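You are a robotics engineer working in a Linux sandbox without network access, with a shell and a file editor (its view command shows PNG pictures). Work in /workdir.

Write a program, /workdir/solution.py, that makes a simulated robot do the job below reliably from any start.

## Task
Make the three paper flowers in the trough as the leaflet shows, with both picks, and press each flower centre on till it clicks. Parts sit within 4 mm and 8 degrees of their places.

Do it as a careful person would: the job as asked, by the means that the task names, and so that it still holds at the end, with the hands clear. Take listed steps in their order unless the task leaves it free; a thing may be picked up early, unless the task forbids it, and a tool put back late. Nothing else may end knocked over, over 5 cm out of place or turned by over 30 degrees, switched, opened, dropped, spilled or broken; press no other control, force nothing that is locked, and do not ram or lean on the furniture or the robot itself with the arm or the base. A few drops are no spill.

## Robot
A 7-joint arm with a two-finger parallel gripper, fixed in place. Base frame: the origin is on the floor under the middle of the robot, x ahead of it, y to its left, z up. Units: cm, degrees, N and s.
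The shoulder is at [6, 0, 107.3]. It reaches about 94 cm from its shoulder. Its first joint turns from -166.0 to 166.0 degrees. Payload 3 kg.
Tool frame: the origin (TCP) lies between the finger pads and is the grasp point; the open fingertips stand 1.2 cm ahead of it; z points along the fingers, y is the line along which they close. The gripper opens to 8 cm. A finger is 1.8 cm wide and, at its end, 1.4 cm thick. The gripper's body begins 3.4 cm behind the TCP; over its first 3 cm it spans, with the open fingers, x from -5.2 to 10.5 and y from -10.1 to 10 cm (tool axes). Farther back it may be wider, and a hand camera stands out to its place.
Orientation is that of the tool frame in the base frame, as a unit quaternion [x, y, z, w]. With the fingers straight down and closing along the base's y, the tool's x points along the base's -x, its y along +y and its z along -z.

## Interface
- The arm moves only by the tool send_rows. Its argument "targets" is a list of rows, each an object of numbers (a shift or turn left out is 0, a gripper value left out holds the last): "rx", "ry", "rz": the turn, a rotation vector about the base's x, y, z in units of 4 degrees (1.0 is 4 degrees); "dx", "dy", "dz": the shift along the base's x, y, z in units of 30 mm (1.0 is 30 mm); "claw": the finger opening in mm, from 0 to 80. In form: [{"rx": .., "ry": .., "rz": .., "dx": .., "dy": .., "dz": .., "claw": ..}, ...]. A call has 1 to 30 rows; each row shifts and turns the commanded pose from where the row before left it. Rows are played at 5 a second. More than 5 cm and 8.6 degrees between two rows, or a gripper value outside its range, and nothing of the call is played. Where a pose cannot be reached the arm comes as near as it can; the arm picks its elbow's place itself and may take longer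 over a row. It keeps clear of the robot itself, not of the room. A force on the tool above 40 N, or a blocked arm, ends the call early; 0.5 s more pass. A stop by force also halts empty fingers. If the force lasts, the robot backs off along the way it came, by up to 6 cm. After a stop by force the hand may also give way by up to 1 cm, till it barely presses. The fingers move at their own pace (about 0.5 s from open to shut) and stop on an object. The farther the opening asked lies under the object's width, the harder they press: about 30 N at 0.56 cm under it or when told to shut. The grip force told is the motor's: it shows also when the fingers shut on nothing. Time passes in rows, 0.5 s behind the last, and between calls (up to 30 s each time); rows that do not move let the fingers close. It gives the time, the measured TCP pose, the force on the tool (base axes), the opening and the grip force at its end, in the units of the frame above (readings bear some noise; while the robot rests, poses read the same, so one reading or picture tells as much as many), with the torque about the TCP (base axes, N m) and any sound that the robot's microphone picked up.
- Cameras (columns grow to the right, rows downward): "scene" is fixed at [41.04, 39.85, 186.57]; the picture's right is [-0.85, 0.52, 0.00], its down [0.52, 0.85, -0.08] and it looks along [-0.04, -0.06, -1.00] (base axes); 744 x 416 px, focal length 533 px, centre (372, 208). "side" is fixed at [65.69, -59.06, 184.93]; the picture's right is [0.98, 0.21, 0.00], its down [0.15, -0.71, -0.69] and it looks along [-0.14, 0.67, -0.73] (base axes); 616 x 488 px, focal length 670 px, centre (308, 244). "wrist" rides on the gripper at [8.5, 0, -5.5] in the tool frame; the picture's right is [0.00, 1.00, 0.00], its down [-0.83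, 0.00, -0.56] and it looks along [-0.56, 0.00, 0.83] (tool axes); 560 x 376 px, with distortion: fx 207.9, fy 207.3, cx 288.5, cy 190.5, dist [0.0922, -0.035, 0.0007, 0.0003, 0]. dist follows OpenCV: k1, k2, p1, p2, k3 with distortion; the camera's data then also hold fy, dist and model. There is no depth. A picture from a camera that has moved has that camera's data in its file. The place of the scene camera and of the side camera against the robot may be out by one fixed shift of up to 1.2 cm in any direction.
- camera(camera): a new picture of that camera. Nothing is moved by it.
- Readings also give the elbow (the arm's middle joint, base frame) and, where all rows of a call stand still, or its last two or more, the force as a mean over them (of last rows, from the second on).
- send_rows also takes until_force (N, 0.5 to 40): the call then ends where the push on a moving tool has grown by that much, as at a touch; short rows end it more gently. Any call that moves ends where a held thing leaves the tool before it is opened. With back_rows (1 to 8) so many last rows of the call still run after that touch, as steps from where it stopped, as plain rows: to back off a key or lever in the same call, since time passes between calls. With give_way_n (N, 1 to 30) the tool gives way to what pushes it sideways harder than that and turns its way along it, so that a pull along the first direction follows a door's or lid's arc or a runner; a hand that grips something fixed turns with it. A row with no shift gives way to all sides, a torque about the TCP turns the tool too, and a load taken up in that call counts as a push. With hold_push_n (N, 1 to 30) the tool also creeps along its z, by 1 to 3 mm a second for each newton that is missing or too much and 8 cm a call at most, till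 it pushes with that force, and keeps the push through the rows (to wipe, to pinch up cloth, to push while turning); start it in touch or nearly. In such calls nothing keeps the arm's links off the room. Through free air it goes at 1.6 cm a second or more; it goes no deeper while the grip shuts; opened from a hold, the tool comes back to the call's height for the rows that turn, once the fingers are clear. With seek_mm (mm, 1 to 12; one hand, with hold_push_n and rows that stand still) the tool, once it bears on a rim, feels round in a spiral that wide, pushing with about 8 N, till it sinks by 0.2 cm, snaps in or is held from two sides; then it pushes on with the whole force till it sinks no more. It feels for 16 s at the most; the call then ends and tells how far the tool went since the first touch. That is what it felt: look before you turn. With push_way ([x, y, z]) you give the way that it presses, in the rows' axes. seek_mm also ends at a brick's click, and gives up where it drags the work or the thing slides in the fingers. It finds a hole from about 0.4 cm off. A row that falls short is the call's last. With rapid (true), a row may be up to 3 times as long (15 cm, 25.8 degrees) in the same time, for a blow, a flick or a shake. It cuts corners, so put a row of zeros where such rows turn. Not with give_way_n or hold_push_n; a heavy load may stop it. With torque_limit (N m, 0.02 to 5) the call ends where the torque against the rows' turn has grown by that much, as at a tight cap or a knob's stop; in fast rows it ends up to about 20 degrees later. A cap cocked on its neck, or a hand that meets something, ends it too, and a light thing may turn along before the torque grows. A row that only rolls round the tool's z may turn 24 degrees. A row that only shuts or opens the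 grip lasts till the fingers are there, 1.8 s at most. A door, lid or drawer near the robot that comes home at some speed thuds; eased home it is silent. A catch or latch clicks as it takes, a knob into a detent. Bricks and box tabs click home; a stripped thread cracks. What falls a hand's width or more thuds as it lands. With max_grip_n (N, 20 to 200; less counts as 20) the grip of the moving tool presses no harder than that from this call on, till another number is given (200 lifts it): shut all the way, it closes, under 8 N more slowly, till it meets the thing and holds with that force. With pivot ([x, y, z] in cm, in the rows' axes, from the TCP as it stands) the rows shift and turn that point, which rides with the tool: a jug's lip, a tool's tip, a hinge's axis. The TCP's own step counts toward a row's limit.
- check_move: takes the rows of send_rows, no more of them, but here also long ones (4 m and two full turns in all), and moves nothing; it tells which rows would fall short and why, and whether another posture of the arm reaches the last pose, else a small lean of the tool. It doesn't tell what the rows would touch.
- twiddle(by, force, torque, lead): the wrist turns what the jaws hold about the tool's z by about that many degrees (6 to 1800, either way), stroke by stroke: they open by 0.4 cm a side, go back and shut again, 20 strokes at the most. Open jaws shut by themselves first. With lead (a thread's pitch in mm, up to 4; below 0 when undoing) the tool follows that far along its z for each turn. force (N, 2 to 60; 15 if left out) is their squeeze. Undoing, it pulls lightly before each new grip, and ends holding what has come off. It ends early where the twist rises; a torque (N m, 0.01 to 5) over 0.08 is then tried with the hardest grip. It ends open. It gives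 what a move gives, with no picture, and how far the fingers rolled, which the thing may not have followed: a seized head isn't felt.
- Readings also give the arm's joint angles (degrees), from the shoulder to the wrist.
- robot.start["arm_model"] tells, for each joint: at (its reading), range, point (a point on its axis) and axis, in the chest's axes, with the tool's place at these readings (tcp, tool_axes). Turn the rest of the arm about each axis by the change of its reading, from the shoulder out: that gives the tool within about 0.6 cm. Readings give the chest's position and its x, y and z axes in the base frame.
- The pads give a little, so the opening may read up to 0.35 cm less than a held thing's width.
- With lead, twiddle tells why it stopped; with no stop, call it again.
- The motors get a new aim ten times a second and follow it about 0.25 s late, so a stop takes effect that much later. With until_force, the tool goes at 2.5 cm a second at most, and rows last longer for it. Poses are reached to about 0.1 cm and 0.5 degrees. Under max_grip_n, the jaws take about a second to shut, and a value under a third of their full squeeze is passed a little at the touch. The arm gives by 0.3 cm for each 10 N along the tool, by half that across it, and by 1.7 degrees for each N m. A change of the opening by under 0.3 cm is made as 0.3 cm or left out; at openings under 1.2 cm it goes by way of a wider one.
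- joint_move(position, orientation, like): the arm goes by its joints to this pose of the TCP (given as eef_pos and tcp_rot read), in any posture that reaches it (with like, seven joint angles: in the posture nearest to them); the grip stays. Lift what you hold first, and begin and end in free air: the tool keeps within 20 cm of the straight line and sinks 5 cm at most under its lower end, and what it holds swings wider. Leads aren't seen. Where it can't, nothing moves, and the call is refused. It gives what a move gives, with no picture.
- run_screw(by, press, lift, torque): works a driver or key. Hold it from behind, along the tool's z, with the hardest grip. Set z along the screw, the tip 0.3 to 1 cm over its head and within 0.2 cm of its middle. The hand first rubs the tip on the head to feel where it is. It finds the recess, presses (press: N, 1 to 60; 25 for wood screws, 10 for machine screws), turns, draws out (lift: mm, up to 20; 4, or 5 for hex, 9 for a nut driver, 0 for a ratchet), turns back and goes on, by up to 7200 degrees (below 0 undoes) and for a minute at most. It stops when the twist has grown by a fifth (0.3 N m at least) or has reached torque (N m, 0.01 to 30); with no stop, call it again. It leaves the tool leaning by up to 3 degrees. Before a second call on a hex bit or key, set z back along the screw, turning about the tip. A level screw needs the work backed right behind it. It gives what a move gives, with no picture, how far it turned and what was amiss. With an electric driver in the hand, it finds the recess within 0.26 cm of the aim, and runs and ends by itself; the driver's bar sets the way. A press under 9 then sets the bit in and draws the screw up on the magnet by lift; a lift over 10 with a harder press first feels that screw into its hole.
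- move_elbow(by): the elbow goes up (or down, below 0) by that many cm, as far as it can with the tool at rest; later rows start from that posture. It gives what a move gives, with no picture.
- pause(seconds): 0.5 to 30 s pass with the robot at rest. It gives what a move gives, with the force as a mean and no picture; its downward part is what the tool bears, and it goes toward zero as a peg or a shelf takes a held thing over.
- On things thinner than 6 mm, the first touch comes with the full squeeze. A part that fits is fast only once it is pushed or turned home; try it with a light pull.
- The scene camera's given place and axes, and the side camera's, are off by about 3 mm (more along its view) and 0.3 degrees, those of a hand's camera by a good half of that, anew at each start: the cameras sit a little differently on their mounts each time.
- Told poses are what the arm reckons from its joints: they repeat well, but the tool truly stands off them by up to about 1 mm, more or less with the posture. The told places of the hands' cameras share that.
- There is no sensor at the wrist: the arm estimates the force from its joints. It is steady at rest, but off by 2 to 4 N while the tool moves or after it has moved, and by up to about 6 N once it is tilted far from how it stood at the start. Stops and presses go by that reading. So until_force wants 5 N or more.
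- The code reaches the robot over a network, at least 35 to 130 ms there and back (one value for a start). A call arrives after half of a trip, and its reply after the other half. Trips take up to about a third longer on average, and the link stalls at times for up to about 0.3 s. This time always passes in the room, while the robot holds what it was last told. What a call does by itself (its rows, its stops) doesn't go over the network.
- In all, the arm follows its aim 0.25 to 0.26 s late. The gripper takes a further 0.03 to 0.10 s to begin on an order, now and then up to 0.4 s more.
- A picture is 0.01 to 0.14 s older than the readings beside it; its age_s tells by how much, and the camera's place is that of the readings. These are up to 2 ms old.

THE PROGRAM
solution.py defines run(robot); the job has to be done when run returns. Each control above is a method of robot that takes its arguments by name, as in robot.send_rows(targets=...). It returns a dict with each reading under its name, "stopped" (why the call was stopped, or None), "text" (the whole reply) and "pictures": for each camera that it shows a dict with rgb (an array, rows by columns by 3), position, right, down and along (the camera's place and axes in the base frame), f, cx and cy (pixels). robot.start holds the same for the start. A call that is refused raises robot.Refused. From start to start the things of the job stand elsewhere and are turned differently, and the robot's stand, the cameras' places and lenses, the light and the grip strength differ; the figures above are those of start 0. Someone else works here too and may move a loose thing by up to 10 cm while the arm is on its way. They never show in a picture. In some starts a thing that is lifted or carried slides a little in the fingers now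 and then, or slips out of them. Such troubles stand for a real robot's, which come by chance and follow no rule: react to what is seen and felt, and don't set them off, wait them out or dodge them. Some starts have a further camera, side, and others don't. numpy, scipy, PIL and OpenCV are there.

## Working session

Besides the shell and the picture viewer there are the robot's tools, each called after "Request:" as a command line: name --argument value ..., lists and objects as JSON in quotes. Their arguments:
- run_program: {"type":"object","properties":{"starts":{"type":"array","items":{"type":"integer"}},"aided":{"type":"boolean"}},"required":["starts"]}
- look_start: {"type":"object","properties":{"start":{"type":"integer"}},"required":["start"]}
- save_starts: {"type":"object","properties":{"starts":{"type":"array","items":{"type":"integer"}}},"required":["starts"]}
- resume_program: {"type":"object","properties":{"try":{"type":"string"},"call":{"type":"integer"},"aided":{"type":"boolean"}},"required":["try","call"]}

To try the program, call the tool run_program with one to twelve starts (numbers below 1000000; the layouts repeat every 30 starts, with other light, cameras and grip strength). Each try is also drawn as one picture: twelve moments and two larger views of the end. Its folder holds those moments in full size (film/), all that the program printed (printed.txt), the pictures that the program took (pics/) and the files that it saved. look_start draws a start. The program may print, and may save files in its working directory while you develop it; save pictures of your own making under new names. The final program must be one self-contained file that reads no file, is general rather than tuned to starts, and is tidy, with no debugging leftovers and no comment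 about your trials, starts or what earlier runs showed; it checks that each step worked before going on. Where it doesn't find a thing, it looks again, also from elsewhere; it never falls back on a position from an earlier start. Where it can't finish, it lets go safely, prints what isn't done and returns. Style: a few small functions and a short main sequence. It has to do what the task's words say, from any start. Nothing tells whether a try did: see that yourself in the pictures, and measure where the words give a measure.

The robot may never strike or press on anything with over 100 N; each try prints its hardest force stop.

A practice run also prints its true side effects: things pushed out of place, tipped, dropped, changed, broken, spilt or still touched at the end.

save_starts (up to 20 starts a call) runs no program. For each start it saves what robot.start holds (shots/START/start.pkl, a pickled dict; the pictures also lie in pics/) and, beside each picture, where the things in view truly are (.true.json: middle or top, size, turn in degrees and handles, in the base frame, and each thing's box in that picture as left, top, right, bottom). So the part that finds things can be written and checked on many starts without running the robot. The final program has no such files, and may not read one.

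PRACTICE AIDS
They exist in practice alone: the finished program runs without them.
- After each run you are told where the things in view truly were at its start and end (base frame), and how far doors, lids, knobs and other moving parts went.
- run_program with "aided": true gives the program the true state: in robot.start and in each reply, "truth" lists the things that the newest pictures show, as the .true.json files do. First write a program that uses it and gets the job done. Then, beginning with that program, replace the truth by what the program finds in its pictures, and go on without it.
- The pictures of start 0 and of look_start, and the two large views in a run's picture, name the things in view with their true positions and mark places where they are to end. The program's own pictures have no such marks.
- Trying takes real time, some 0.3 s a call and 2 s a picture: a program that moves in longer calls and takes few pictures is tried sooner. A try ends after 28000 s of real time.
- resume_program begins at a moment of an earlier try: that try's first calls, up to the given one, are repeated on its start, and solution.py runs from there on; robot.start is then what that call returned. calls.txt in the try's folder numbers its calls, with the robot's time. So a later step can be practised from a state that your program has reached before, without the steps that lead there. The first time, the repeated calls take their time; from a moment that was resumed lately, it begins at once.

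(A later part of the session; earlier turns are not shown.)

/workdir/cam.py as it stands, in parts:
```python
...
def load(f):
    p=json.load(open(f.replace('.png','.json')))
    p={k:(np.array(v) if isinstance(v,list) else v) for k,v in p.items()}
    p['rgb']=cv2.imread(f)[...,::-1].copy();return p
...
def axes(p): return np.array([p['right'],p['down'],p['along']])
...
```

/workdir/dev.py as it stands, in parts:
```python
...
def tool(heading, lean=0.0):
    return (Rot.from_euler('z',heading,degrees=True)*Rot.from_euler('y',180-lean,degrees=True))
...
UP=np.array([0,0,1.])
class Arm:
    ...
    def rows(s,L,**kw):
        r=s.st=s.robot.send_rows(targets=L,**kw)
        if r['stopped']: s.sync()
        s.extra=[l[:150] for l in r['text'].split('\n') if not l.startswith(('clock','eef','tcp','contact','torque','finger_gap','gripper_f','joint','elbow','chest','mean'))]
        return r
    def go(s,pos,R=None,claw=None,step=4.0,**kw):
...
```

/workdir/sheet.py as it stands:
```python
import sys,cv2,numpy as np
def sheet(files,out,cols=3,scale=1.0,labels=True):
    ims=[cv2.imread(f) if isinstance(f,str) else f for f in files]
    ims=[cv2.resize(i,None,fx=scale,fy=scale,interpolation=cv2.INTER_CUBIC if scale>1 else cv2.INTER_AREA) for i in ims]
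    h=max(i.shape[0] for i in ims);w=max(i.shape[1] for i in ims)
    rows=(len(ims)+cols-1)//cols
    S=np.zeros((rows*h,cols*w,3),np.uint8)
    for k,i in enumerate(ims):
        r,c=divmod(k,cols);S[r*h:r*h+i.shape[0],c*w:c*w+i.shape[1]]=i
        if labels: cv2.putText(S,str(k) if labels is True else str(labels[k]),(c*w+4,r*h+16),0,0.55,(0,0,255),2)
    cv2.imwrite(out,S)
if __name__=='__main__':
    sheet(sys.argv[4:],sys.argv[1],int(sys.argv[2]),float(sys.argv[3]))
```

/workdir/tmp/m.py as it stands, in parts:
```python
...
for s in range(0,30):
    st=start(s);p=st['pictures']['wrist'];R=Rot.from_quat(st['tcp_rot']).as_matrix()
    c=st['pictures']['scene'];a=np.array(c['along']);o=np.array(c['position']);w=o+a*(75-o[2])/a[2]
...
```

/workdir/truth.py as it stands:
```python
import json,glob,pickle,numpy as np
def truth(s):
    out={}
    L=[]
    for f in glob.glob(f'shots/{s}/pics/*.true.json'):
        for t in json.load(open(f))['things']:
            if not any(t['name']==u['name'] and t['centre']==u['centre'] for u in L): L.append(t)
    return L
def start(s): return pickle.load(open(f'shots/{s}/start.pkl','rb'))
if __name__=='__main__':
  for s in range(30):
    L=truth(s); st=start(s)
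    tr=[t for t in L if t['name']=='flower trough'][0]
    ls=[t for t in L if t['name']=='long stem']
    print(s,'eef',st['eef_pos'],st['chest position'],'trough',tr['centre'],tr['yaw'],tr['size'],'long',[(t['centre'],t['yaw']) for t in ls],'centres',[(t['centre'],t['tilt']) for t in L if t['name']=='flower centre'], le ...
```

Request:
run_program --starts '[30,33,37,41,51,59]' --aided true

```text
start 30: the program ran to its end; ended at 43 s after 44 calls; force stops 0; side effects: none; picture: runs/013_start30/film.png
truly, at the start (base frame, cm): flower trough middle [50.8, 32.3, 77.4], turned -110.0 degrees; short stem middle [77.1, 15.6, 79.9], turned -45.0 degrees; leaf pair middle [26.1, 41.4, 76.7], turned -56.0 degrees; large petal ring middle [32.8, 59.7, 76.9], turned -46.0 degrees; small petal ring middle [32.2, 47.3, 76.8], turned -46.0 degrees; long stem middle [81.7, 11.0, 81.4], turned -45.0 degrees; leaf pair middle [20.2, 47.5, 76.7], turned -41.0 degrees; large petal ring middle [26.9, 65.8, 76.9], turned -46.0 degrees; small petal ring middle [26.3, 53.4, 76.8], turned -46.0 degrees; medium stem middle [72.6, 20.2, 80.6], turned -45.0 degrees; leaf pair middle [14.3, 53.7, 76.7], turned -26.0 degrees; large petal ring middle [38.8, 53.5, 76.9], turned -46.0 degrees; small petal ring middle [20.5, 59.5, 76.8], turned -46.0 degrees; heart pick middle [73.3, 6.8, 78.3], turned -45.0 degrees; butterfly pick middle [68.0, 12.1, 78.3], turned -45.0 degrees; flower centre middle [59.8, 3.0, 76.3], turned 115.0 degrees
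truly, at the end (base frame, cm): flower trough middle [50.8, 32.3, 77.4], turned -110.0 degrees; short stem middle [77.1, 15.6, 79.9], turned -45.0 degrees; leaf pair middle [26.1, 41.4, 76.7], turned -56.0 degrees; large petal ring middle [32.8, 59.7, 76.9], turned -46.0 degrees; small petal ring middle [32.2, 47.3, 76.8], turned -46.0 degrees; long stem middle [81.7, 11.0, 81.4], turned -45.0 degrees; leaf pair middle [20.2, 47.5, 76.7], turned -41.0 degrees; large petal ring middle [26.9, 65.8, 76.9], turned -46.0 degrees; small petal ring middle [26.3, 53.4, 76.8], turned -46.0 degrees; medium stem middle [72.6, 20.2, 80.6], turned -45.0 degrees; leaf pair middle [14.3, 53.7, 76.7], turned -26.0 degrees; large petal ring middle [38.8, 53.5, 76.9], turned -46.0 degrees; small petal ring middle [20.5, 59.5, 76.8], turned -46.0 degrees; heart pick middle [73.3, 6.8, 78.3], turned -45.0 degrees; butterfly pick middle [68.0, 12.1, 78.3], turned -45.0 degrees; flower centre middle [59.8, 3.0, 76.3], turned 115.0 degrees
clock: 2.5
eef_pos: [33.98, 25.77, 112.0]
tcp_rot: [-0.362, 0.932, 0.001, 0.002]
contact_force: [0.0, -1.3, 0.2]
torque: [0.11, -0.11, -0.06]
finger_gap: 8.0
gripper_force: 0.1
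joint angles: [69.5, -34.8, -22.9, 142.1, -13.7, 70.9, 12.4]
elbow: [4.91, -12.21, 137.6]
chest position: [-0.01, -0.01, 107.31]
chest axes: [[1.0, 0.0, 0.0], [0.0, 1.0, 0.0], [0.0, 0.0, 1.0]]

start 33: the program ran to its end; ended at 44 s after 44 calls; force stops 0; side effects: none; picture: runs/013_start33/film.png
truly, at the start (base frame, cm): flower trough middle [53.8, 40.3, 77.4], turned 171.0 degrees; short stem middle [77.0, 22.0, 79.9], turned -46.0 degrees; leaf pair middle [31.0, 46.7, 76.7], turned -55.0 degrees; large petal ring middle [37.5, 65.0, 76.9], turned -45.0 degrees; small petal ring middle [37.1, 52.6, 76.8], turned -45.0 degrees; long stem middle [81.5, 17.3, 81.4], turned -46.0 degrees; leaf pair middle [25.0, 52.7, 76.7], turned -40.0 degrees; large petal ring middle [31.5, 71.1, 76.9], turned -45.0 degrees; small petal ring middle [31.1, 58.7, 76.8], turned -45.0 degrees; medium stem middle [72.5, 26.6, 80.6], turned -46.0 degrees; leaf pair middle [19.1, 58.8, 76.7], turned -25.0 degrees; large petal ring middle [43.5, 58.9, 76.9], turned -45.0 degrees; small petal ring middle [25.2, 64.7, 76.8], turned -45.0 degrees; heart pick middle [73.0, 13.2, 78.3], turned -46.0 degrees; butterfly pick middle [67.7, 18.6, 78.3], turned -46.0 degrees; flower centre middle [90.7, 11.9, 75.8], turned -64.0 degrees
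truly, at the end (base frame, cm): flower trough middle [53.8, 40.3, 77.4], turned 171.0 degrees; short stem middle [77.0, 22.0, 79.9], turned -46.0 degrees; leaf pair middle [31.0, 46.7, 76.7], turned -55.0 degrees; large petal ring middle [37.5, 65.0, 76.9], turned -45.0 degrees; small petal ring middle [37.1, 52.6, 76.8], turned -45.0 degrees; long stem middle [81.5, 17.3, 81.4], turned -46.0 degrees; leaf pair middle [25.0, 52.7, 76.7], turned -40.0 degrees; large petal ring middle [31.5, 71.1, 76.9], turned -45.0 degrees; small petal ring middle [31.1, 58.7, 76.8], turned -45.0 degrees; medium stem middle [72.5, 26.6, 80.6], turned -46.0 degrees; leaf pair middle [19.1, 58.8, 76.7], turned -25.0 degrees; large petal ring middle [43.5, 58.9, 76.9], turned -45.0 degrees; small petal ring middle [25.2, 64.7, 76.8], turned -45.0 degrees; heart pick middle [73.0, 13.2, 78.3], turned -46.0 degrees; butterfly pick middle [67.7, 18.6, 78.3], turned -46.0 degrees; flower centre middle [90.7, 11.9, 75.8], turned -64.0 degrees
clock: 2.5
eef_pos: [34.69, 24.87, 111.97]
tcp_rot: [-0.35, 0.937, 0.002, -0.001]
contact_force: [-0.3, -0.4, 0.2]
torque: [-0.1, -0.12, 0.03]
finger_gap: 8.0
gripper_force: 0.1
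joint angles: [67.6, -34.8, -22.9, 142.2, -13.3, 70.9, 11.9]
elbow: [4.51, -12.09, 137.61]
chest position: [0.0, 0.0, 107.29]
chest axes: [[1.0, -0.0001, 0.0001], [0.0001, 1.0, 0.0], [-0.0001, 0.0, 1.0]]

start 37: the program ran to its end; ended at 44 s after 44 calls; force stops 0; side effects: none; picture: runs/013_start37/film.png
truly, at the start (base frame, cm): flower trough middle [45.5, 47.0, 77.4], turned -130.0 degrees; short stem middle [68.5, 31.0, 79.9], turned -34.0 degrees; leaf pair middle [21.3, 56.8, 76.7], turned -55.0 degrees; large petal ring middle [27.6, 75.1, 76.9], turned -45.0 degrees; small petal ring middle [27.3, 62.8, 76.8], turned -45.0 degrees; long stem middle [73.9, 27.3, 81.4], turned -34.0 degrees; leaf pair middle [15.3, 62.8, 76.7], turned -40.0 degrees; large petal ring middle [21.6, 81.1, 76.9], turned -45.0 degrees; small petal ring middle [21.3, 68.8, 76.8], turned -45.0 degrees; medium stem middle [63.1, 34.6, 80.6], turned -34.0 degrees; leaf pair middle [9.3, 68.8, 76.7], turned -25.0 degrees; large petal ring middle [33.7, 69.1, 76.9], turned -45.0 degrees; small petal ring middle [15.3, 74.7, 76.8], turned -45.0 degrees; heart pick middle [66.4, 21.5, 78.3], turned -34.0 degrees; butterfly pick middle [60.1, 25.7, 78.3], turned -34.0 degrees; flower centre middle [71.4, 15.3, 76.3], turned -67.0 degrees
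truly, at the end (base frame, cm): flower trough middle [45.5, 47.0, 77.4], turned -130.0 degrees; short stem middle [68.5, 31.0, 79.9], turned -34.0 degrees; leaf pair middle [21.3, 56.8, 76.7], turned -55.0 degrees; large petal ring middle [27.6, 75.1, 76.9], turned -45.0 degrees; small petal ring middle [27.3, 62.8, 76.8], turned -45.0 degrees; long stem middle [73.9, 27.3, 81.4], turned -34.0 degrees; leaf pair middle [15.3, 62.8, 76.7], turned -40.0 degrees; large petal ring middle [21.6, 81.1, 76.9], turned -45.0 degrees; small petal ring middle [21.3, 68.8, 76.8], turned -45.0 degrees; medium stem middle [63.1, 34.6, 80.6], turned -34.0 degrees; leaf pair middle [9.3, 68.8, 76.7], turned -25.0 degrees; large petal ring middle [33.7, 69.1, 76.9], turned -45.0 degrees; small petal ring middle [15.3, 74.7, 76.8], turned -45.0 degrees; heart pick middle [66.4, 21.5, 78.3], turned -34.0 degrees; butterfly pick middle [60.1, 25.7, 78.3], turned -34.0 degrees; flower centre middle [71.4, 15.3, 76.3], turned -67.0 degrees
clock: 2.8
eef_pos: [27.32, 31.45, 111.94]
tcp_rot: [-0.47, 0.883, -0.002, -0.002]
contact_force: [-1.0, -0.8, -0.4]
torque: [-0.12, -0.27, 0.15]
finger_gap: 8.0
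gripper_force: 0.0
joint angles: [87.9, -35.9, -27.1, 141.7, -16.4, 72.0, 14.4]
elbow: [9.29, -12.71, 137.2]
chest position: [-0.0, 0.0, 107.3]
chest axes: [[1.0, 0.0, 0.0], [0.0, 1.0, 0.0], [0.0, 0.0, 1.0]]

start 41: the program ran to its end; ended at 41 s after 44 calls; force stops 0; side effects: none; picture: runs/013_start41/film.png
truly, at the start (base frame, cm): flower trough middle [62.1, -2.7, 77.4], turned 137.0 degrees; short stem middle [70.6, -33.5, 79.9], turned -90.0 degrees; leaf pair middle [53.6, 17.1, 76.7], turned -101.0 degrees; large petal ring middle [71.3, 25.2, 76.9], turned -91.0 degrees; small petal ring middle [62.1, 16.9, 76.8], turned -91.0 degrees; long stem middle [70.6, -40.0, 81.4], turned -90.0 degrees; leaf pair middle [53.8, 25.6, 76.7], turned -86.0 degrees; large petal ring middle [71.4, 33.7, 76.9], turned -91.0 degrees; small petal ring middle [62.3, 25.4, 76.8], turned -91.0 degrees; medium stem middle [70.6, -27.0, 80.6], turned -90.0 degrees; leaf pair middle [54.0, 34.1, 76.7], turned -71.0 degrees; large petal ring middle [71.1, 16.7, 76.9], turned -91.0 degrees; small petal ring middle [62.5, 33.8, 76.8], turned -91.0 degrees; heart pick middle [61.6, -37.0, 78.3], turned -90.0 degrees; butterfly pick middle [61.6, -29.5, 78.3], turned -90.0 degrees; flower centre middle [59.2, -41.6, 76.3], turned 111.0 degrees
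truly, at the end (base frame, cm): flower trough middle [62.1, -2.7, 77.4], turned 137.0 degrees; short stem middle [70.6, -33.5, 79.9], turned -90.0 degrees; leaf pair middle [53.6, 17.1, 76.7], turned -101.0 degrees; large petal ring middle [71.3, 25.2, 76.9], turned -91.0 degrees; small petal ring middle [62.1, 16.9, 76.8], turned -91.0 degrees; long stem middle [70.6, -40.0, 81.4], turned -90.0 degrees; leaf pair middle [53.8, 25.6, 76.7], turned -86.0 degrees; large petal ring middle [71.4, 33.7, 76.9], turned -91.0 degrees; small petal ring middle [62.3, 25.4, 76.8], turned -91.0 degrees; medium stem middle [70.6, -27.0, 80.6], turned -90.0 degrees; leaf pair middle [54.0, 34.1, 76.7], turned -71.0 degrees; large petal ring middle [71.1, 16.7, 76.9], turned -91.0 degrees; small petal ring middle [62.5, 33.8, 76.8], turned -91.0 degrees; heart pick middle [61.6, -37.0, 78.3], turned -90.0 degrees; butterfly pick middle [61.6, -29.5, 78.3], turned -90.0 degrees; flower centre middle [59.2, -41.6, 76.3], turned 111.0 degrees
clock: 1.8
eef_pos: [43.63, 4.72, 112.04]
tcp_rot: [-0.063, 0.998, 0.001, 0.001]
contact_force: [2.2, -2.4, -0.5]
torque: [0.27, 0.29, -0.02]
finger_gap: 8.0
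gripper_force: 0.1
joint angles: [8.4, -32.0, -1.2, 142.5, -0.6, 69.4, 0.5]
elbow: [-3.6, -1.61, 138.49]
chest position: [-0.01, -0.01, 107.29]
chest axes: [[1.0, 0.0001, 0.0], [-0.0001, 1.0, 0.0], [0.0, 0.0, 1.0]]

start 51: the program ran to its end; ended at 39 s after 44 calls; force stops 0; side effects: none; picture: runs/013_start51/film.png
truly, at the start (base frame, cm): flower trough middle [49.0, 37.5, 77.4], turned -126.0 degrees; short stem middle [76.2, 16.6, 79.9], turned -44.0 degrees; leaf pair middle [30.1, 40.6, 76.7], turned -55.0 degrees; large petal ring middle [36.6, 58.9, 76.9], turned -45.0 degrees; small petal ring middle [36.2, 46.6, 76.8], turned -45.0 degrees; long stem middle [80.8, 12.0, 81.4], turned -44.0 degrees; leaf pair middle [24.2, 46.6, 76.7], turned -40.0 degrees; large petal ring middle [30.6, 65.0, 76.9], turned -45.0 degrees; small petal ring middle [30.2, 52.6, 76.8], turned -45.0 degrees; medium stem middle [71.5, 21.1, 80.6], turned -44.0 degrees; leaf pair middle [18.2, 52.6, 76.7], turned -25.0 degrees; large petal ring middle [42.6, 52.8, 76.9], turned -45.0 degrees; small petal ring middle [24.2, 58.6, 76.8], turned -45.0 degrees; heart pick middle [72.4, 7.7, 78.3], turned -44.0 degrees; butterfly pick middle [67.0, 12.9, 78.3], turned -44.0 degrees; flower centre middle [81.9, 27.8, 75.8], turned 164.0 degrees
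truly, at the end (base frame, cm): flower trough middle [49.0, 37.5, 77.4], turned -126.0 degrees; short stem middle [76.2, 16.6, 79.9], turned -44.0 degrees; leaf pair middle [30.1, 40.6, 76.7], turned -55.0 degrees; large petal ring middle [36.6, 58.9, 76.9], turned -45.0 degrees; small petal ring middle [36.2, 46.6, 76.8], turned -45.0 degrees; long stem middle [80.8, 12.0, 81.4], turned -44.0 degrees; leaf pair middle [24.2, 46.6, 76.7], turned -40.0 degrees; large petal ring middle [30.6, 65.0, 76.9], turned -45.0 degrees; small petal ring middle [30.2, 52.6, 76.8], turned -45.0 degrees; medium stem middle [71.5, 21.1, 80.6], turned -44.0 degrees; leaf pair middle [18.2, 52.6, 76.7], turned -25.0 degrees; large petal ring middle [42.6, 52.8, 76.9], turned -45.0 degrees; small petal ring middle [24.2, 58.6, 76.8], turned -45.0 degrees; heart pick middle [72.4, 7.7, 78.3], turned -44.0 degrees; butterfly pick middle [67.0, 12.9, 78.3], turned -44.0 degrees; flower centre middle [81.9, 27.8, 75.8], turned 164.0 degrees
clock: 2.3
eef_pos: [34.02, 25.61, 112.02]
tcp_rot: [-0.362, 0.932, 0.001, 0.001]
contact_force: [-0.2, -0.7, 1.3]
torque: [0.02, 0.11, -0.13]
finger_gap: 8.0
gripper_force: 0.2
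joint angles: [69.4, -34.9, -23.0, 142.1, -13.6, 71.0, 12.2]
elbow: [4.9, -12.2, 137.59]
chest position: [0.01, -0.0, 107.31]
chest axes: [[1.0, -0.0001, 0.0], [0.0001, 1.0, 0.0], [0.0, 0.0, 1.0]]

start 59: the program ran to its end; ended at 38 s after 44 calls; force stops 0; side effects: none; picture: runs/013_start59/film.png
truly, at the start (base frame, cm): flower trough middle [64.3, 34.3, 77.4], turned -177.0 degrees; short stem middle [89.7, 20.2, 79.9], turned -46.0 degrees; leaf pair middle [41.7, 41.3, 76.7], turned -59.0 degrees; large petal ring middle [49.4, 59.1, 76.9], turned -49.0 degrees; small petal ring middle [48.1, 46.8, 76.8], turned -49.0 degrees; long stem middle [94.2, 15.5, 81.4], turned -46.0 degrees; leaf pair middle [36.1, 47.7, 76.7], turned -44.0 degrees; large petal ring middle [43.9, 65.6, 76.9], turned -49.0 degrees; small petal ring middle [42.6, 53.3, 76.8], turned -49.0 degrees; medium stem middle [85.2, 24.9, 80.6], turned -46.0 degrees; leaf pair middle [30.6, 54.2, 76.7], turned -29.0 degrees; large petal ring middle [55.0, 52.6, 76.9], turned -49.0 degrees; small petal ring middle [37.1, 59.7, 76.8], turned -49.0 degrees; heart pick middle [85.7, 11.4, 78.3], turned -46.0 degrees; butterfly pick middle [80.5, 16.8, 78.3], turned -46.0 degrees; flower centre middle [77.9, 11.2, 76.3], turned 66.0 degrees
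truly, at the end (base frame, cm): flower trough middle [64.3, 34.3, 77.4], turned -177.0 degrees; short stem middle [89.7, 20.2, 79.9], turned -46.0 degrees; leaf pair middle [41.7, 41.3, 76.7], turned -59.0 degrees; large petal ring middle [49.4, 59.1, 76.9], turned -49.0 degrees; small petal ring middle [48.1, 46.8, 76.8], turned -49.0 degrees; long stem middle [94.2, 15.5, 81.4], turned -46.0 degrees; leaf pair middle [36.1, 47.7, 76.7], turned -44.0 degrees; large petal ring middle [43.9, 65.6, 76.9], turned -49.0 degrees; small petal ring middle [42.6, 53.3, 76.8], turned -49.0 degrees; medium stem middle [85.2, 24.9, 80.6], turned -46.0 degrees; leaf pair middle [30.6, 54.2, 76.7], turned -29.0 degrees; large petal ring middle [55.0, 52.6, 76.9], turned -49.0 degrees; small petal ring middle [37.1, 59.7, 76.8], turned -49.0 degrees; heart pick middle [85.7, 11.4, 78.3], turned -46.0 degrees; butterfly pick middle [80.5, 16.8, 78.3], turned -46.0 degrees; flower centre middle [77.9, 11.2, 76.3], turned 66.0 degrees
clock: 1.5
eef_pos: [37.23, 21.7, 112.0]
tcp_rot: [-0.302, 0.953, 0.0, -0.001]
contact_force: [-2.1, -0.7, 0.0]
torque: [0.19, -0.1, 0.26]
finger_gap: 8.0
gripper_force: 0.1
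joint angles: [60.4, -34.4, -21.9, 142.0, -12.9, 70.9, 11.2]
elbow: [2.99, -11.61, 137.69]
chest position: [-0.01, 0.0, 107.3]
chest axes: [[1.0, 0.0, 0.0], [0.0, 1.0, 0.0], [0.0, 0.0, 1.0]]
```

```bash
cd /workdir; ls runs/013_start30/pics | grep png | tr '\n' ' '; python3 sheet.py tmp/a.png 3 0.8 runs/013_start{30,33,37,41,51,59}/pics/002_scene.png runs/013_start{30,33,37,41,51,59}/pics/003_wrist.png; python3 sheet.py tmp/b.png 4 0.85 $(ls runs/013_start33/pics/*wrist.png | tail -n +3)
```

```text
000_scene.png 000_side.png 000_wrist.png 002_scene.png 003_wrist.png 005_wrist.png 007_wrist.png 011_wrist.png 013_wrist.png 015_wrist.png 018_wrist.png 021_wrist.png 023_wrist.png 025_wrist.png 030_wrist.png 034_wrist.png 037_wrist.png 039_wrist.png 041_wrist.png 044_wrist.png 046_wrist.png 048_wrist.png 050_wrist.png 
```

View /workdir/tmp/a.png

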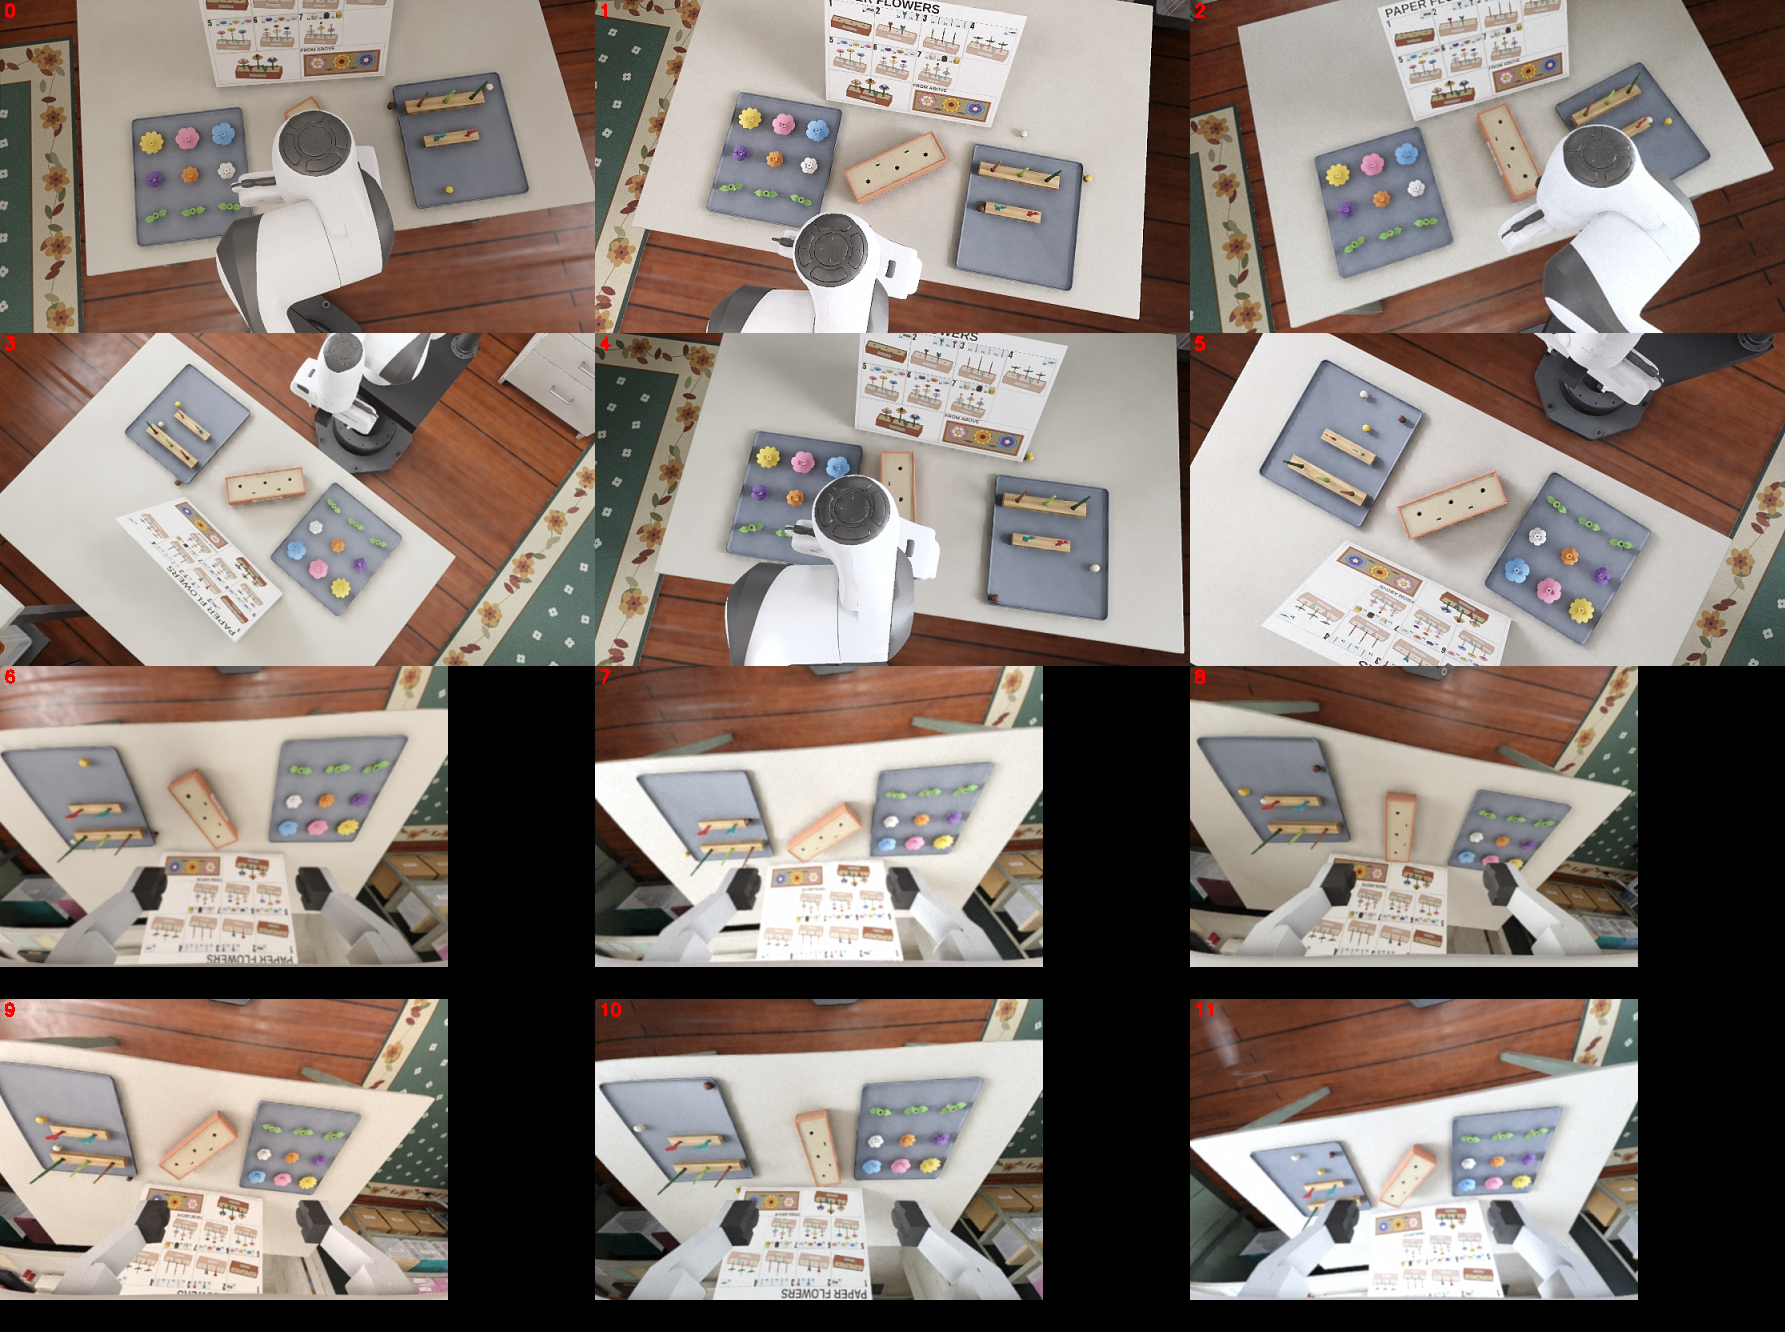

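View /workdir/tmp/b.png

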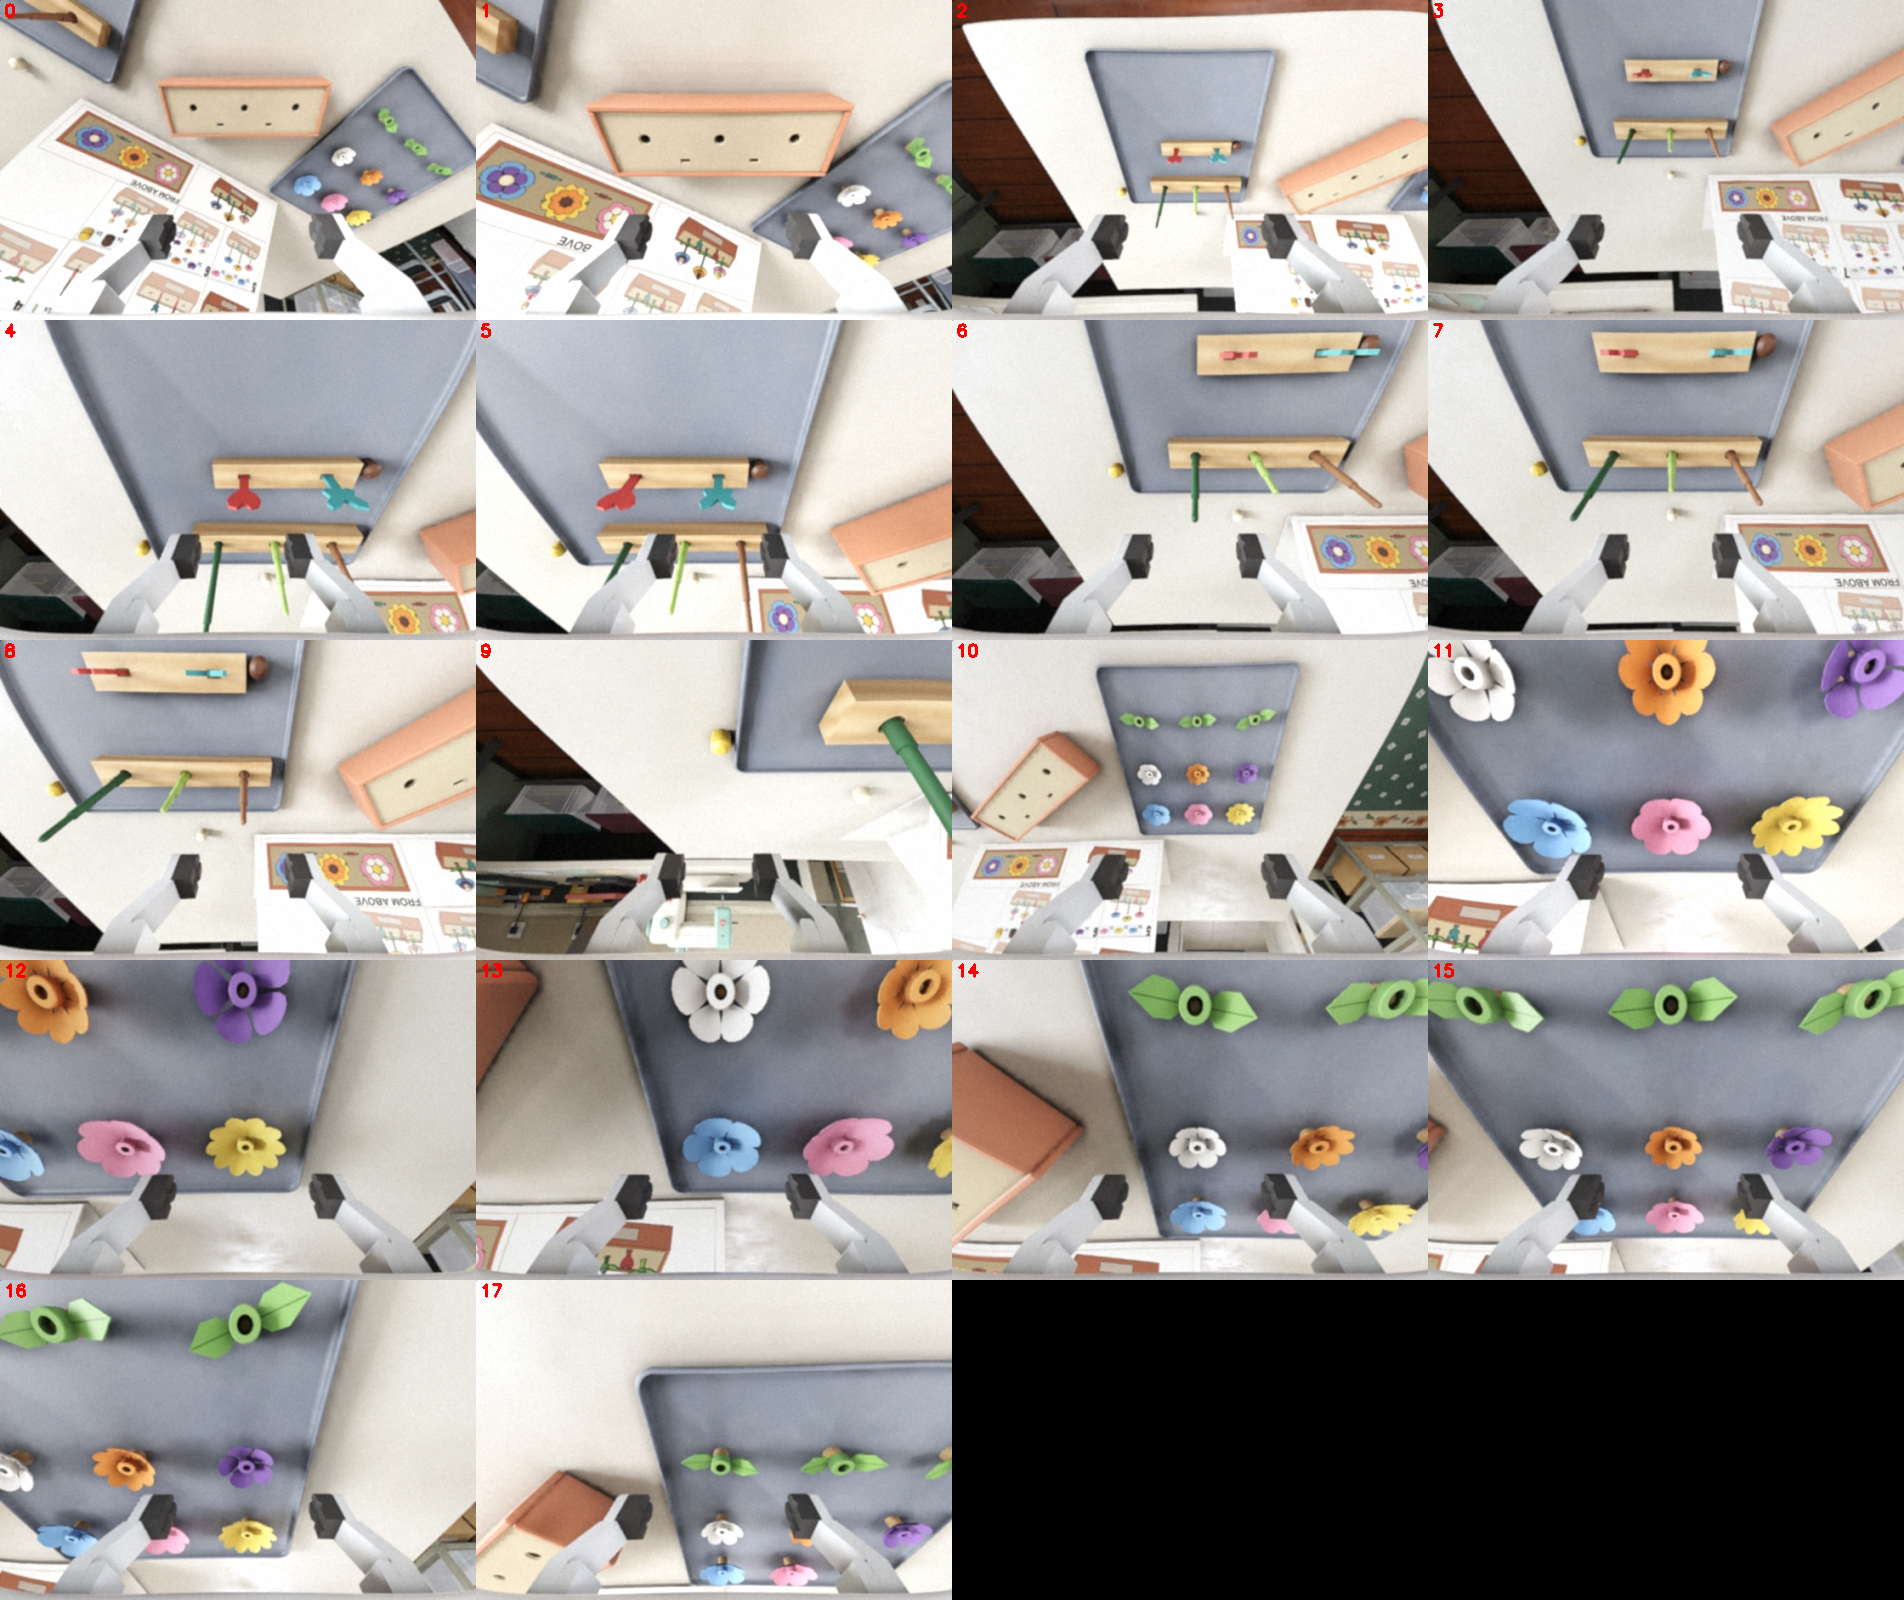

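```bash
cd /workdir; for s in 30 33 37 41 51 59; do python3 -c "
import json
p=json.load(open('runs/013_start$s/pics/003_wrist.json'));print({k:v for k,v in p.items() if k not in ('right','down','along','position')})
p=json.load(open('runs/013_start$s/pics/002_scene.json'));print('   ',{k:v for k,v in p.items() if k not in ('right','down','along')})"; done
python3 - <<'E'
import sys; sys.path.insert(0,'/workdir')
from truth import *; from cam import *
from scipy.spatial.transform import Rotation as Rot
np.set_printoptions(precision=3,suppress=True,linewidth=200)
for s in (0,1,2,3,4,5): print({k:v for k,v in start(s)['pictures']['wrist'].items() if k in ('f','fy','cx','cy','dist','model')})
for s in (30,33,37,41,51,59):
    L=json.load(open(f'runs/013_start{s}/log.json'))['log'];fs=sorted(glob.glob(f'runs/013_start{s}/pics/*wrist.png'))[1:]
    D=[];A=[]
    for l,f in zip(L,fs):
        p=load(f);R=Rot.from_quat(l['rot']).as_matrix();D.append(R.T@(np.array(l['pos'])-l['eef']));A.append(Rot.from_matrix(R.T@axes(p).T).as_rotvec(degrees=True))
    print(s,np.mean(D,0),np.std(D,0),np.mean(A,0),np.std(A,0))
print([ (l['tag'],l['q']) for l in L])
print(json.load(open(fs[3].replace('png','json'))), L[3])
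E
```

```text
{'f': 207.9, 'cx': 288.5, 'cy': 190.5, 'fy': 207.3, 'dist': [0.0922, -0.035, 0.0007, 0.0003, 0], 'model': 'radial', 'age_s': 0.106}
    {'position': [23.25, 19.38, 182.79], 'f': 571.5, 'cx': 372.0, 'cy': 208.0, 'age_s': 0.1}
{'f': 207.9, 'cx': 288.5, 'cy': 190.5, 'fy': 207.3, 'dist': [0.0922, -0.035, 0.0007, 0.0003, 0], 'model': 'radial', 'age_s': 0.044}
    {'position': [37.48, 18.32, 184.72], 'f': 571.5, 'cx': 372.0, 'cy': 208.0, 'age_s': 0.077}
{'f': 207.9, 'cx': 288.5, 'cy': 190.5, 'fy': 207.3, 'dist': [0.0922, -0.035, 0.0007, 0.0003, 0], 'model': 'radial', 'age_s': 0.129}
    {'position': [8.65, 34.4, 182.81], 'f': 571.5, 'cx': 372.0, 'cy': 208.0, 'age_s': 0.123}
{'f': 207.9, 'cx': 288.5, 'cy': 190.5, 'fy': 207.3, 'dist': [0.0922, -0.035, 0.0007, 0.0003, 0], 'model': 'radial', 'age_s': 0.052}
    {'position': [80.31, 24.23, 213.49], 'f': 571.5, 'cx': 372.0, 'cy': 208.0, 'age_s': 0.077}
{'f': 207.9, 'cx': 288.5, 'cy': 190.5, 'fy': 207.3, 'dist': [0.0922, -0.035, 0.0007, 0.0003, 0], 'model': 'radial', 'age_s': 0.03}
    {'position': [30.66, 14.67, 181.4], 'f': 571.5, 'cx': 372.0, 'cy': 208.0, 'age_s': 0.12}
{'f': 207.9, 'cx': 288.5, 'cy': 190.5, 'fy': 207.3, 'dist': [0.0922, -0.035, 0.0007, 0.0003, 0], 'model': 'radial', 'age_s': 0.021}
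    {'position': [57.71, 39.73, 181.28], 'f': 570.1, 'cx': 372.0, 'cy': 208.0, 'age_s': 0.049}
{'f': 207.9, 'cx': 288.5, 'cy': 190.5, 'fy': 207.3, 'dist': array([ 0.092, -0.035,  0.001,  0.   ,  0.   ]), 'model': 'radial'}
{'f': 207.9, 'cx': 288.5, 'cy': 190.5, 'fy': 207.3, 'dist': array([ 0.092, -0.035,  0.001,  0.   ,  0.   ]), 'model': 'radial'}
{'f': 207.9, 'cx': 288.5, 'cy': 190.5, 'fy': 207.3, 'dist': array([ 0.092, -0.035,  0.001,  0.   ,  0.   ]), 'model': 'radial'}
{'f': 207.9, 'cx': 288.5, 'cy': 190.5, 'fy': 207.3, 'dist': array([ 0.092, -0.035,  0.001,  0.   ,  0.   ]), 'model': 'radial'}
{'f': 207.9, 'cx': 288.5, 'cy': 190.5, 'fy': 207.3, 'dist': array([ 0.092, -0.035,  0.001,  0.   ,  0.   ]), 'model': 'radial'}
{'f': 207.9, 'cx': 288.5, 'cy': 190.5, 'fy': 207.3, 'dist': array([ 0.092, -0.035,  0.001,  0.   ,  0.   ]), 'model': 'radial'}
30 [ 8.496 -0.016 -5.471] [0.02  0.021 0.028] [-26.864 -26.907  87.116] [0.07  0.057 0.038]
33 [ 8.492 -0.044 -5.477] [0.026 0.033 0.018] [-26.845 -26.79   87.067] [0.068 0.048 0.057]
37 [ 8.525 -0.007 -5.474] [0.041 0.048 0.044] [-26.806 -26.786  87.019] [0.116 0.069 0.087]
41 [ 8.485  0.016 -5.455] [0.037 0.041 0.04 ] [-26.908 -26.758  87.042] [0.081 0.089 0.062]
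51 [ 8.475 -0.015 -5.476] [0.032 0.02  0.022] [-26.894 -26.697  87.041] [0.069 0.076 0.051]
59 [ 8.531 -0.034 -5.467] [0.03  0.021 0.018] [-26.808 -26.775  87.076] [0.044 0.061 0.093]
[('park', [60.4, -34.4, -21.9, 142.0, -12.9, 70.9, 11.2]), ('trough', [56.1, 29.5, -31.1, 92.5, 16.7, 62.8, -72.4]), ('trough', [54.7, 36.8, -28.4, 96.6, 21.4, 52.0, -75.0]), ('right', [34.9, 40.9, -39.4, 78.6, 26.6, 69.9, -50.6]), ('right', [25.6, 57.3, -31.6, 49.2, 37.2, 68.4, -44.9]), ('heart', [23.6, 66.9, -32.0, 52.7, 36.9, 63.1, -49.4]), ('butterfly', [33.6, 60.2, -33.7, 66.0, 33.0, 62.6, -45.1]), ('long', [13.2, 70.7, -13.1, 43.4, 59.7, 39.6, -69.7]), ('short', [23.5, 65.1, -23.7, 51.4, 46.2, 48.2, -52.5]), ('medium', [32.7, 63.2, -31.5, 54.2, 40.6, 57.6, -42.5]), ('centre', [35.6, 53.0, -36.7, 79.9, 34.2, 58.2, -51.8]), ('left', [94.6, 16.3, -40.6, 112.8, 12.6, 55.1, 4.4]), ('large petal ring', [74.5, 56.1, -28.3, 78.0, 29.3, 53.1, -4.4]), ('large petal ring', [77.5, 60.6, -26.7, 68.4, 27.5, 57.0, 4.3]), ('large petal ring', [68.7, 53.5, -28.0, 82.9, 29.3, 50.7, -12.0]), ('small petal ring', [77.1, 40.8, -30.4, 107.8, 31.1, 39.5, -15.3]), ('small petal ring', [82.4, 42.6, -28.9, 103.6, 29.3, 41.3, -6.1]), ('small petal ring', [87.5, 46.4, -28.5, 96.5, 29.1, 44.6, 1.9]), ('leaf pair', [83.6, 30.6, -32.2, 126.2, 31.9, 30.9, -16.6])]
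{'position': [71.22, 2.58, 105.41], 'right': [-0.6925, 0.7214, 0.0052], 'down': [0.5978, 0.5697, 0.564], 'along': [0.4039, 0.3938, -0.8258], 'f': 207.9, 'cx': 288.5, 'cy': 190.5, 'fy': 207.3, 'dist': [0.0922, -0.035, 0.0007, 0.0003, 0], 'model': 'radial', 'age_s': 0.026} {'tag': 'right', 'pos': [71.22, 2.58, 105.41], 'eef': [77.35, 8.57, 99.95], 'rot': [-0.373, 0.928, 0.003, 0.0], 'gap': 8.0, 'q': [34.9, 40.9, -39.4, 78.6, 26.6, 69.9, -50.6]}
```

```bash
cd /workdir; cat > solution.py <<'E'
import sys; sys.path.insert(0,'/workdir')
from dev import *
np.set_printoptions(precision=1,suppress=True,linewidth=200)
def run(robot):
    a=Arm(robot);rng=np.random.default_rng(0)
    def err(p): return (a.pos-p)*10
    def R(L): return a.rows([dict(dx=d[0]/3,dy=d[1]/3,dz=d[2]/3) for d in L])
    res={k:[] for k in ('plain','still','cam','i1','i2','i3','i4','desc','desc2','dither','d1','d2')}
    for k in range(8):
        p=np.array([50,32,92.])+np.r_[rng.uniform(-8,8,2),0];h=rng.uniform(-40,120)
        a.go(p+np.r_[rng.uniform(-8,8,2),4],tool(h));a.go(p);res['plain'].append(err(p))
        R([np.zeros(3)]);res['still'].append(err(p))
        c=robot.camera(camera='wrist')['pictures']['wrist'];Rm=Rot.from_quat(a.st['tcp_rot']).as_matrix()
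        res['cam'].append((Rm.T@(c['position']-a.pos)-[8.5,0,-5.5])*10)
        for i in range(1,5):
            d=-err(p)/10*[1,1,0];a.p=a.p+d;R([d]);res['i%d'%i].append(err(p))
        for n in ('desc','desc2'):
            p=p-UP*1;d=-err(p)/10*[1,1,0]-UP*1;a.p=a.p+d;R([d/2,d/2]);res[n].append(err(p))
        a.go(p+np.r_[rng.uniform(-8,8,2),4],tool(h));a.go(p)
        w=[np.array([np.cos(t*2.1),np.sin(t*2.1),0])*.25*(1-t/8) for t in range(9)]
        R(np.diff([np.zeros(3)]+w,axis=0));res['dither'].append(err(p))
    for k,v in res.items():
        if v: v=np.array(v);print(k,'rms',np.sqrt((v**2).mean(0)).round(2),'xy',np.hypot(v[:,0],v[:,1]),'z',v[:,2])
    r=robot.check_move(targets=[dict(dx=20)]);print(r.keys(),r['text'])
    r=robot.check_move(targets=[dict(dx=1)]);print(r['text'])
E
```

```text
(no output)
```

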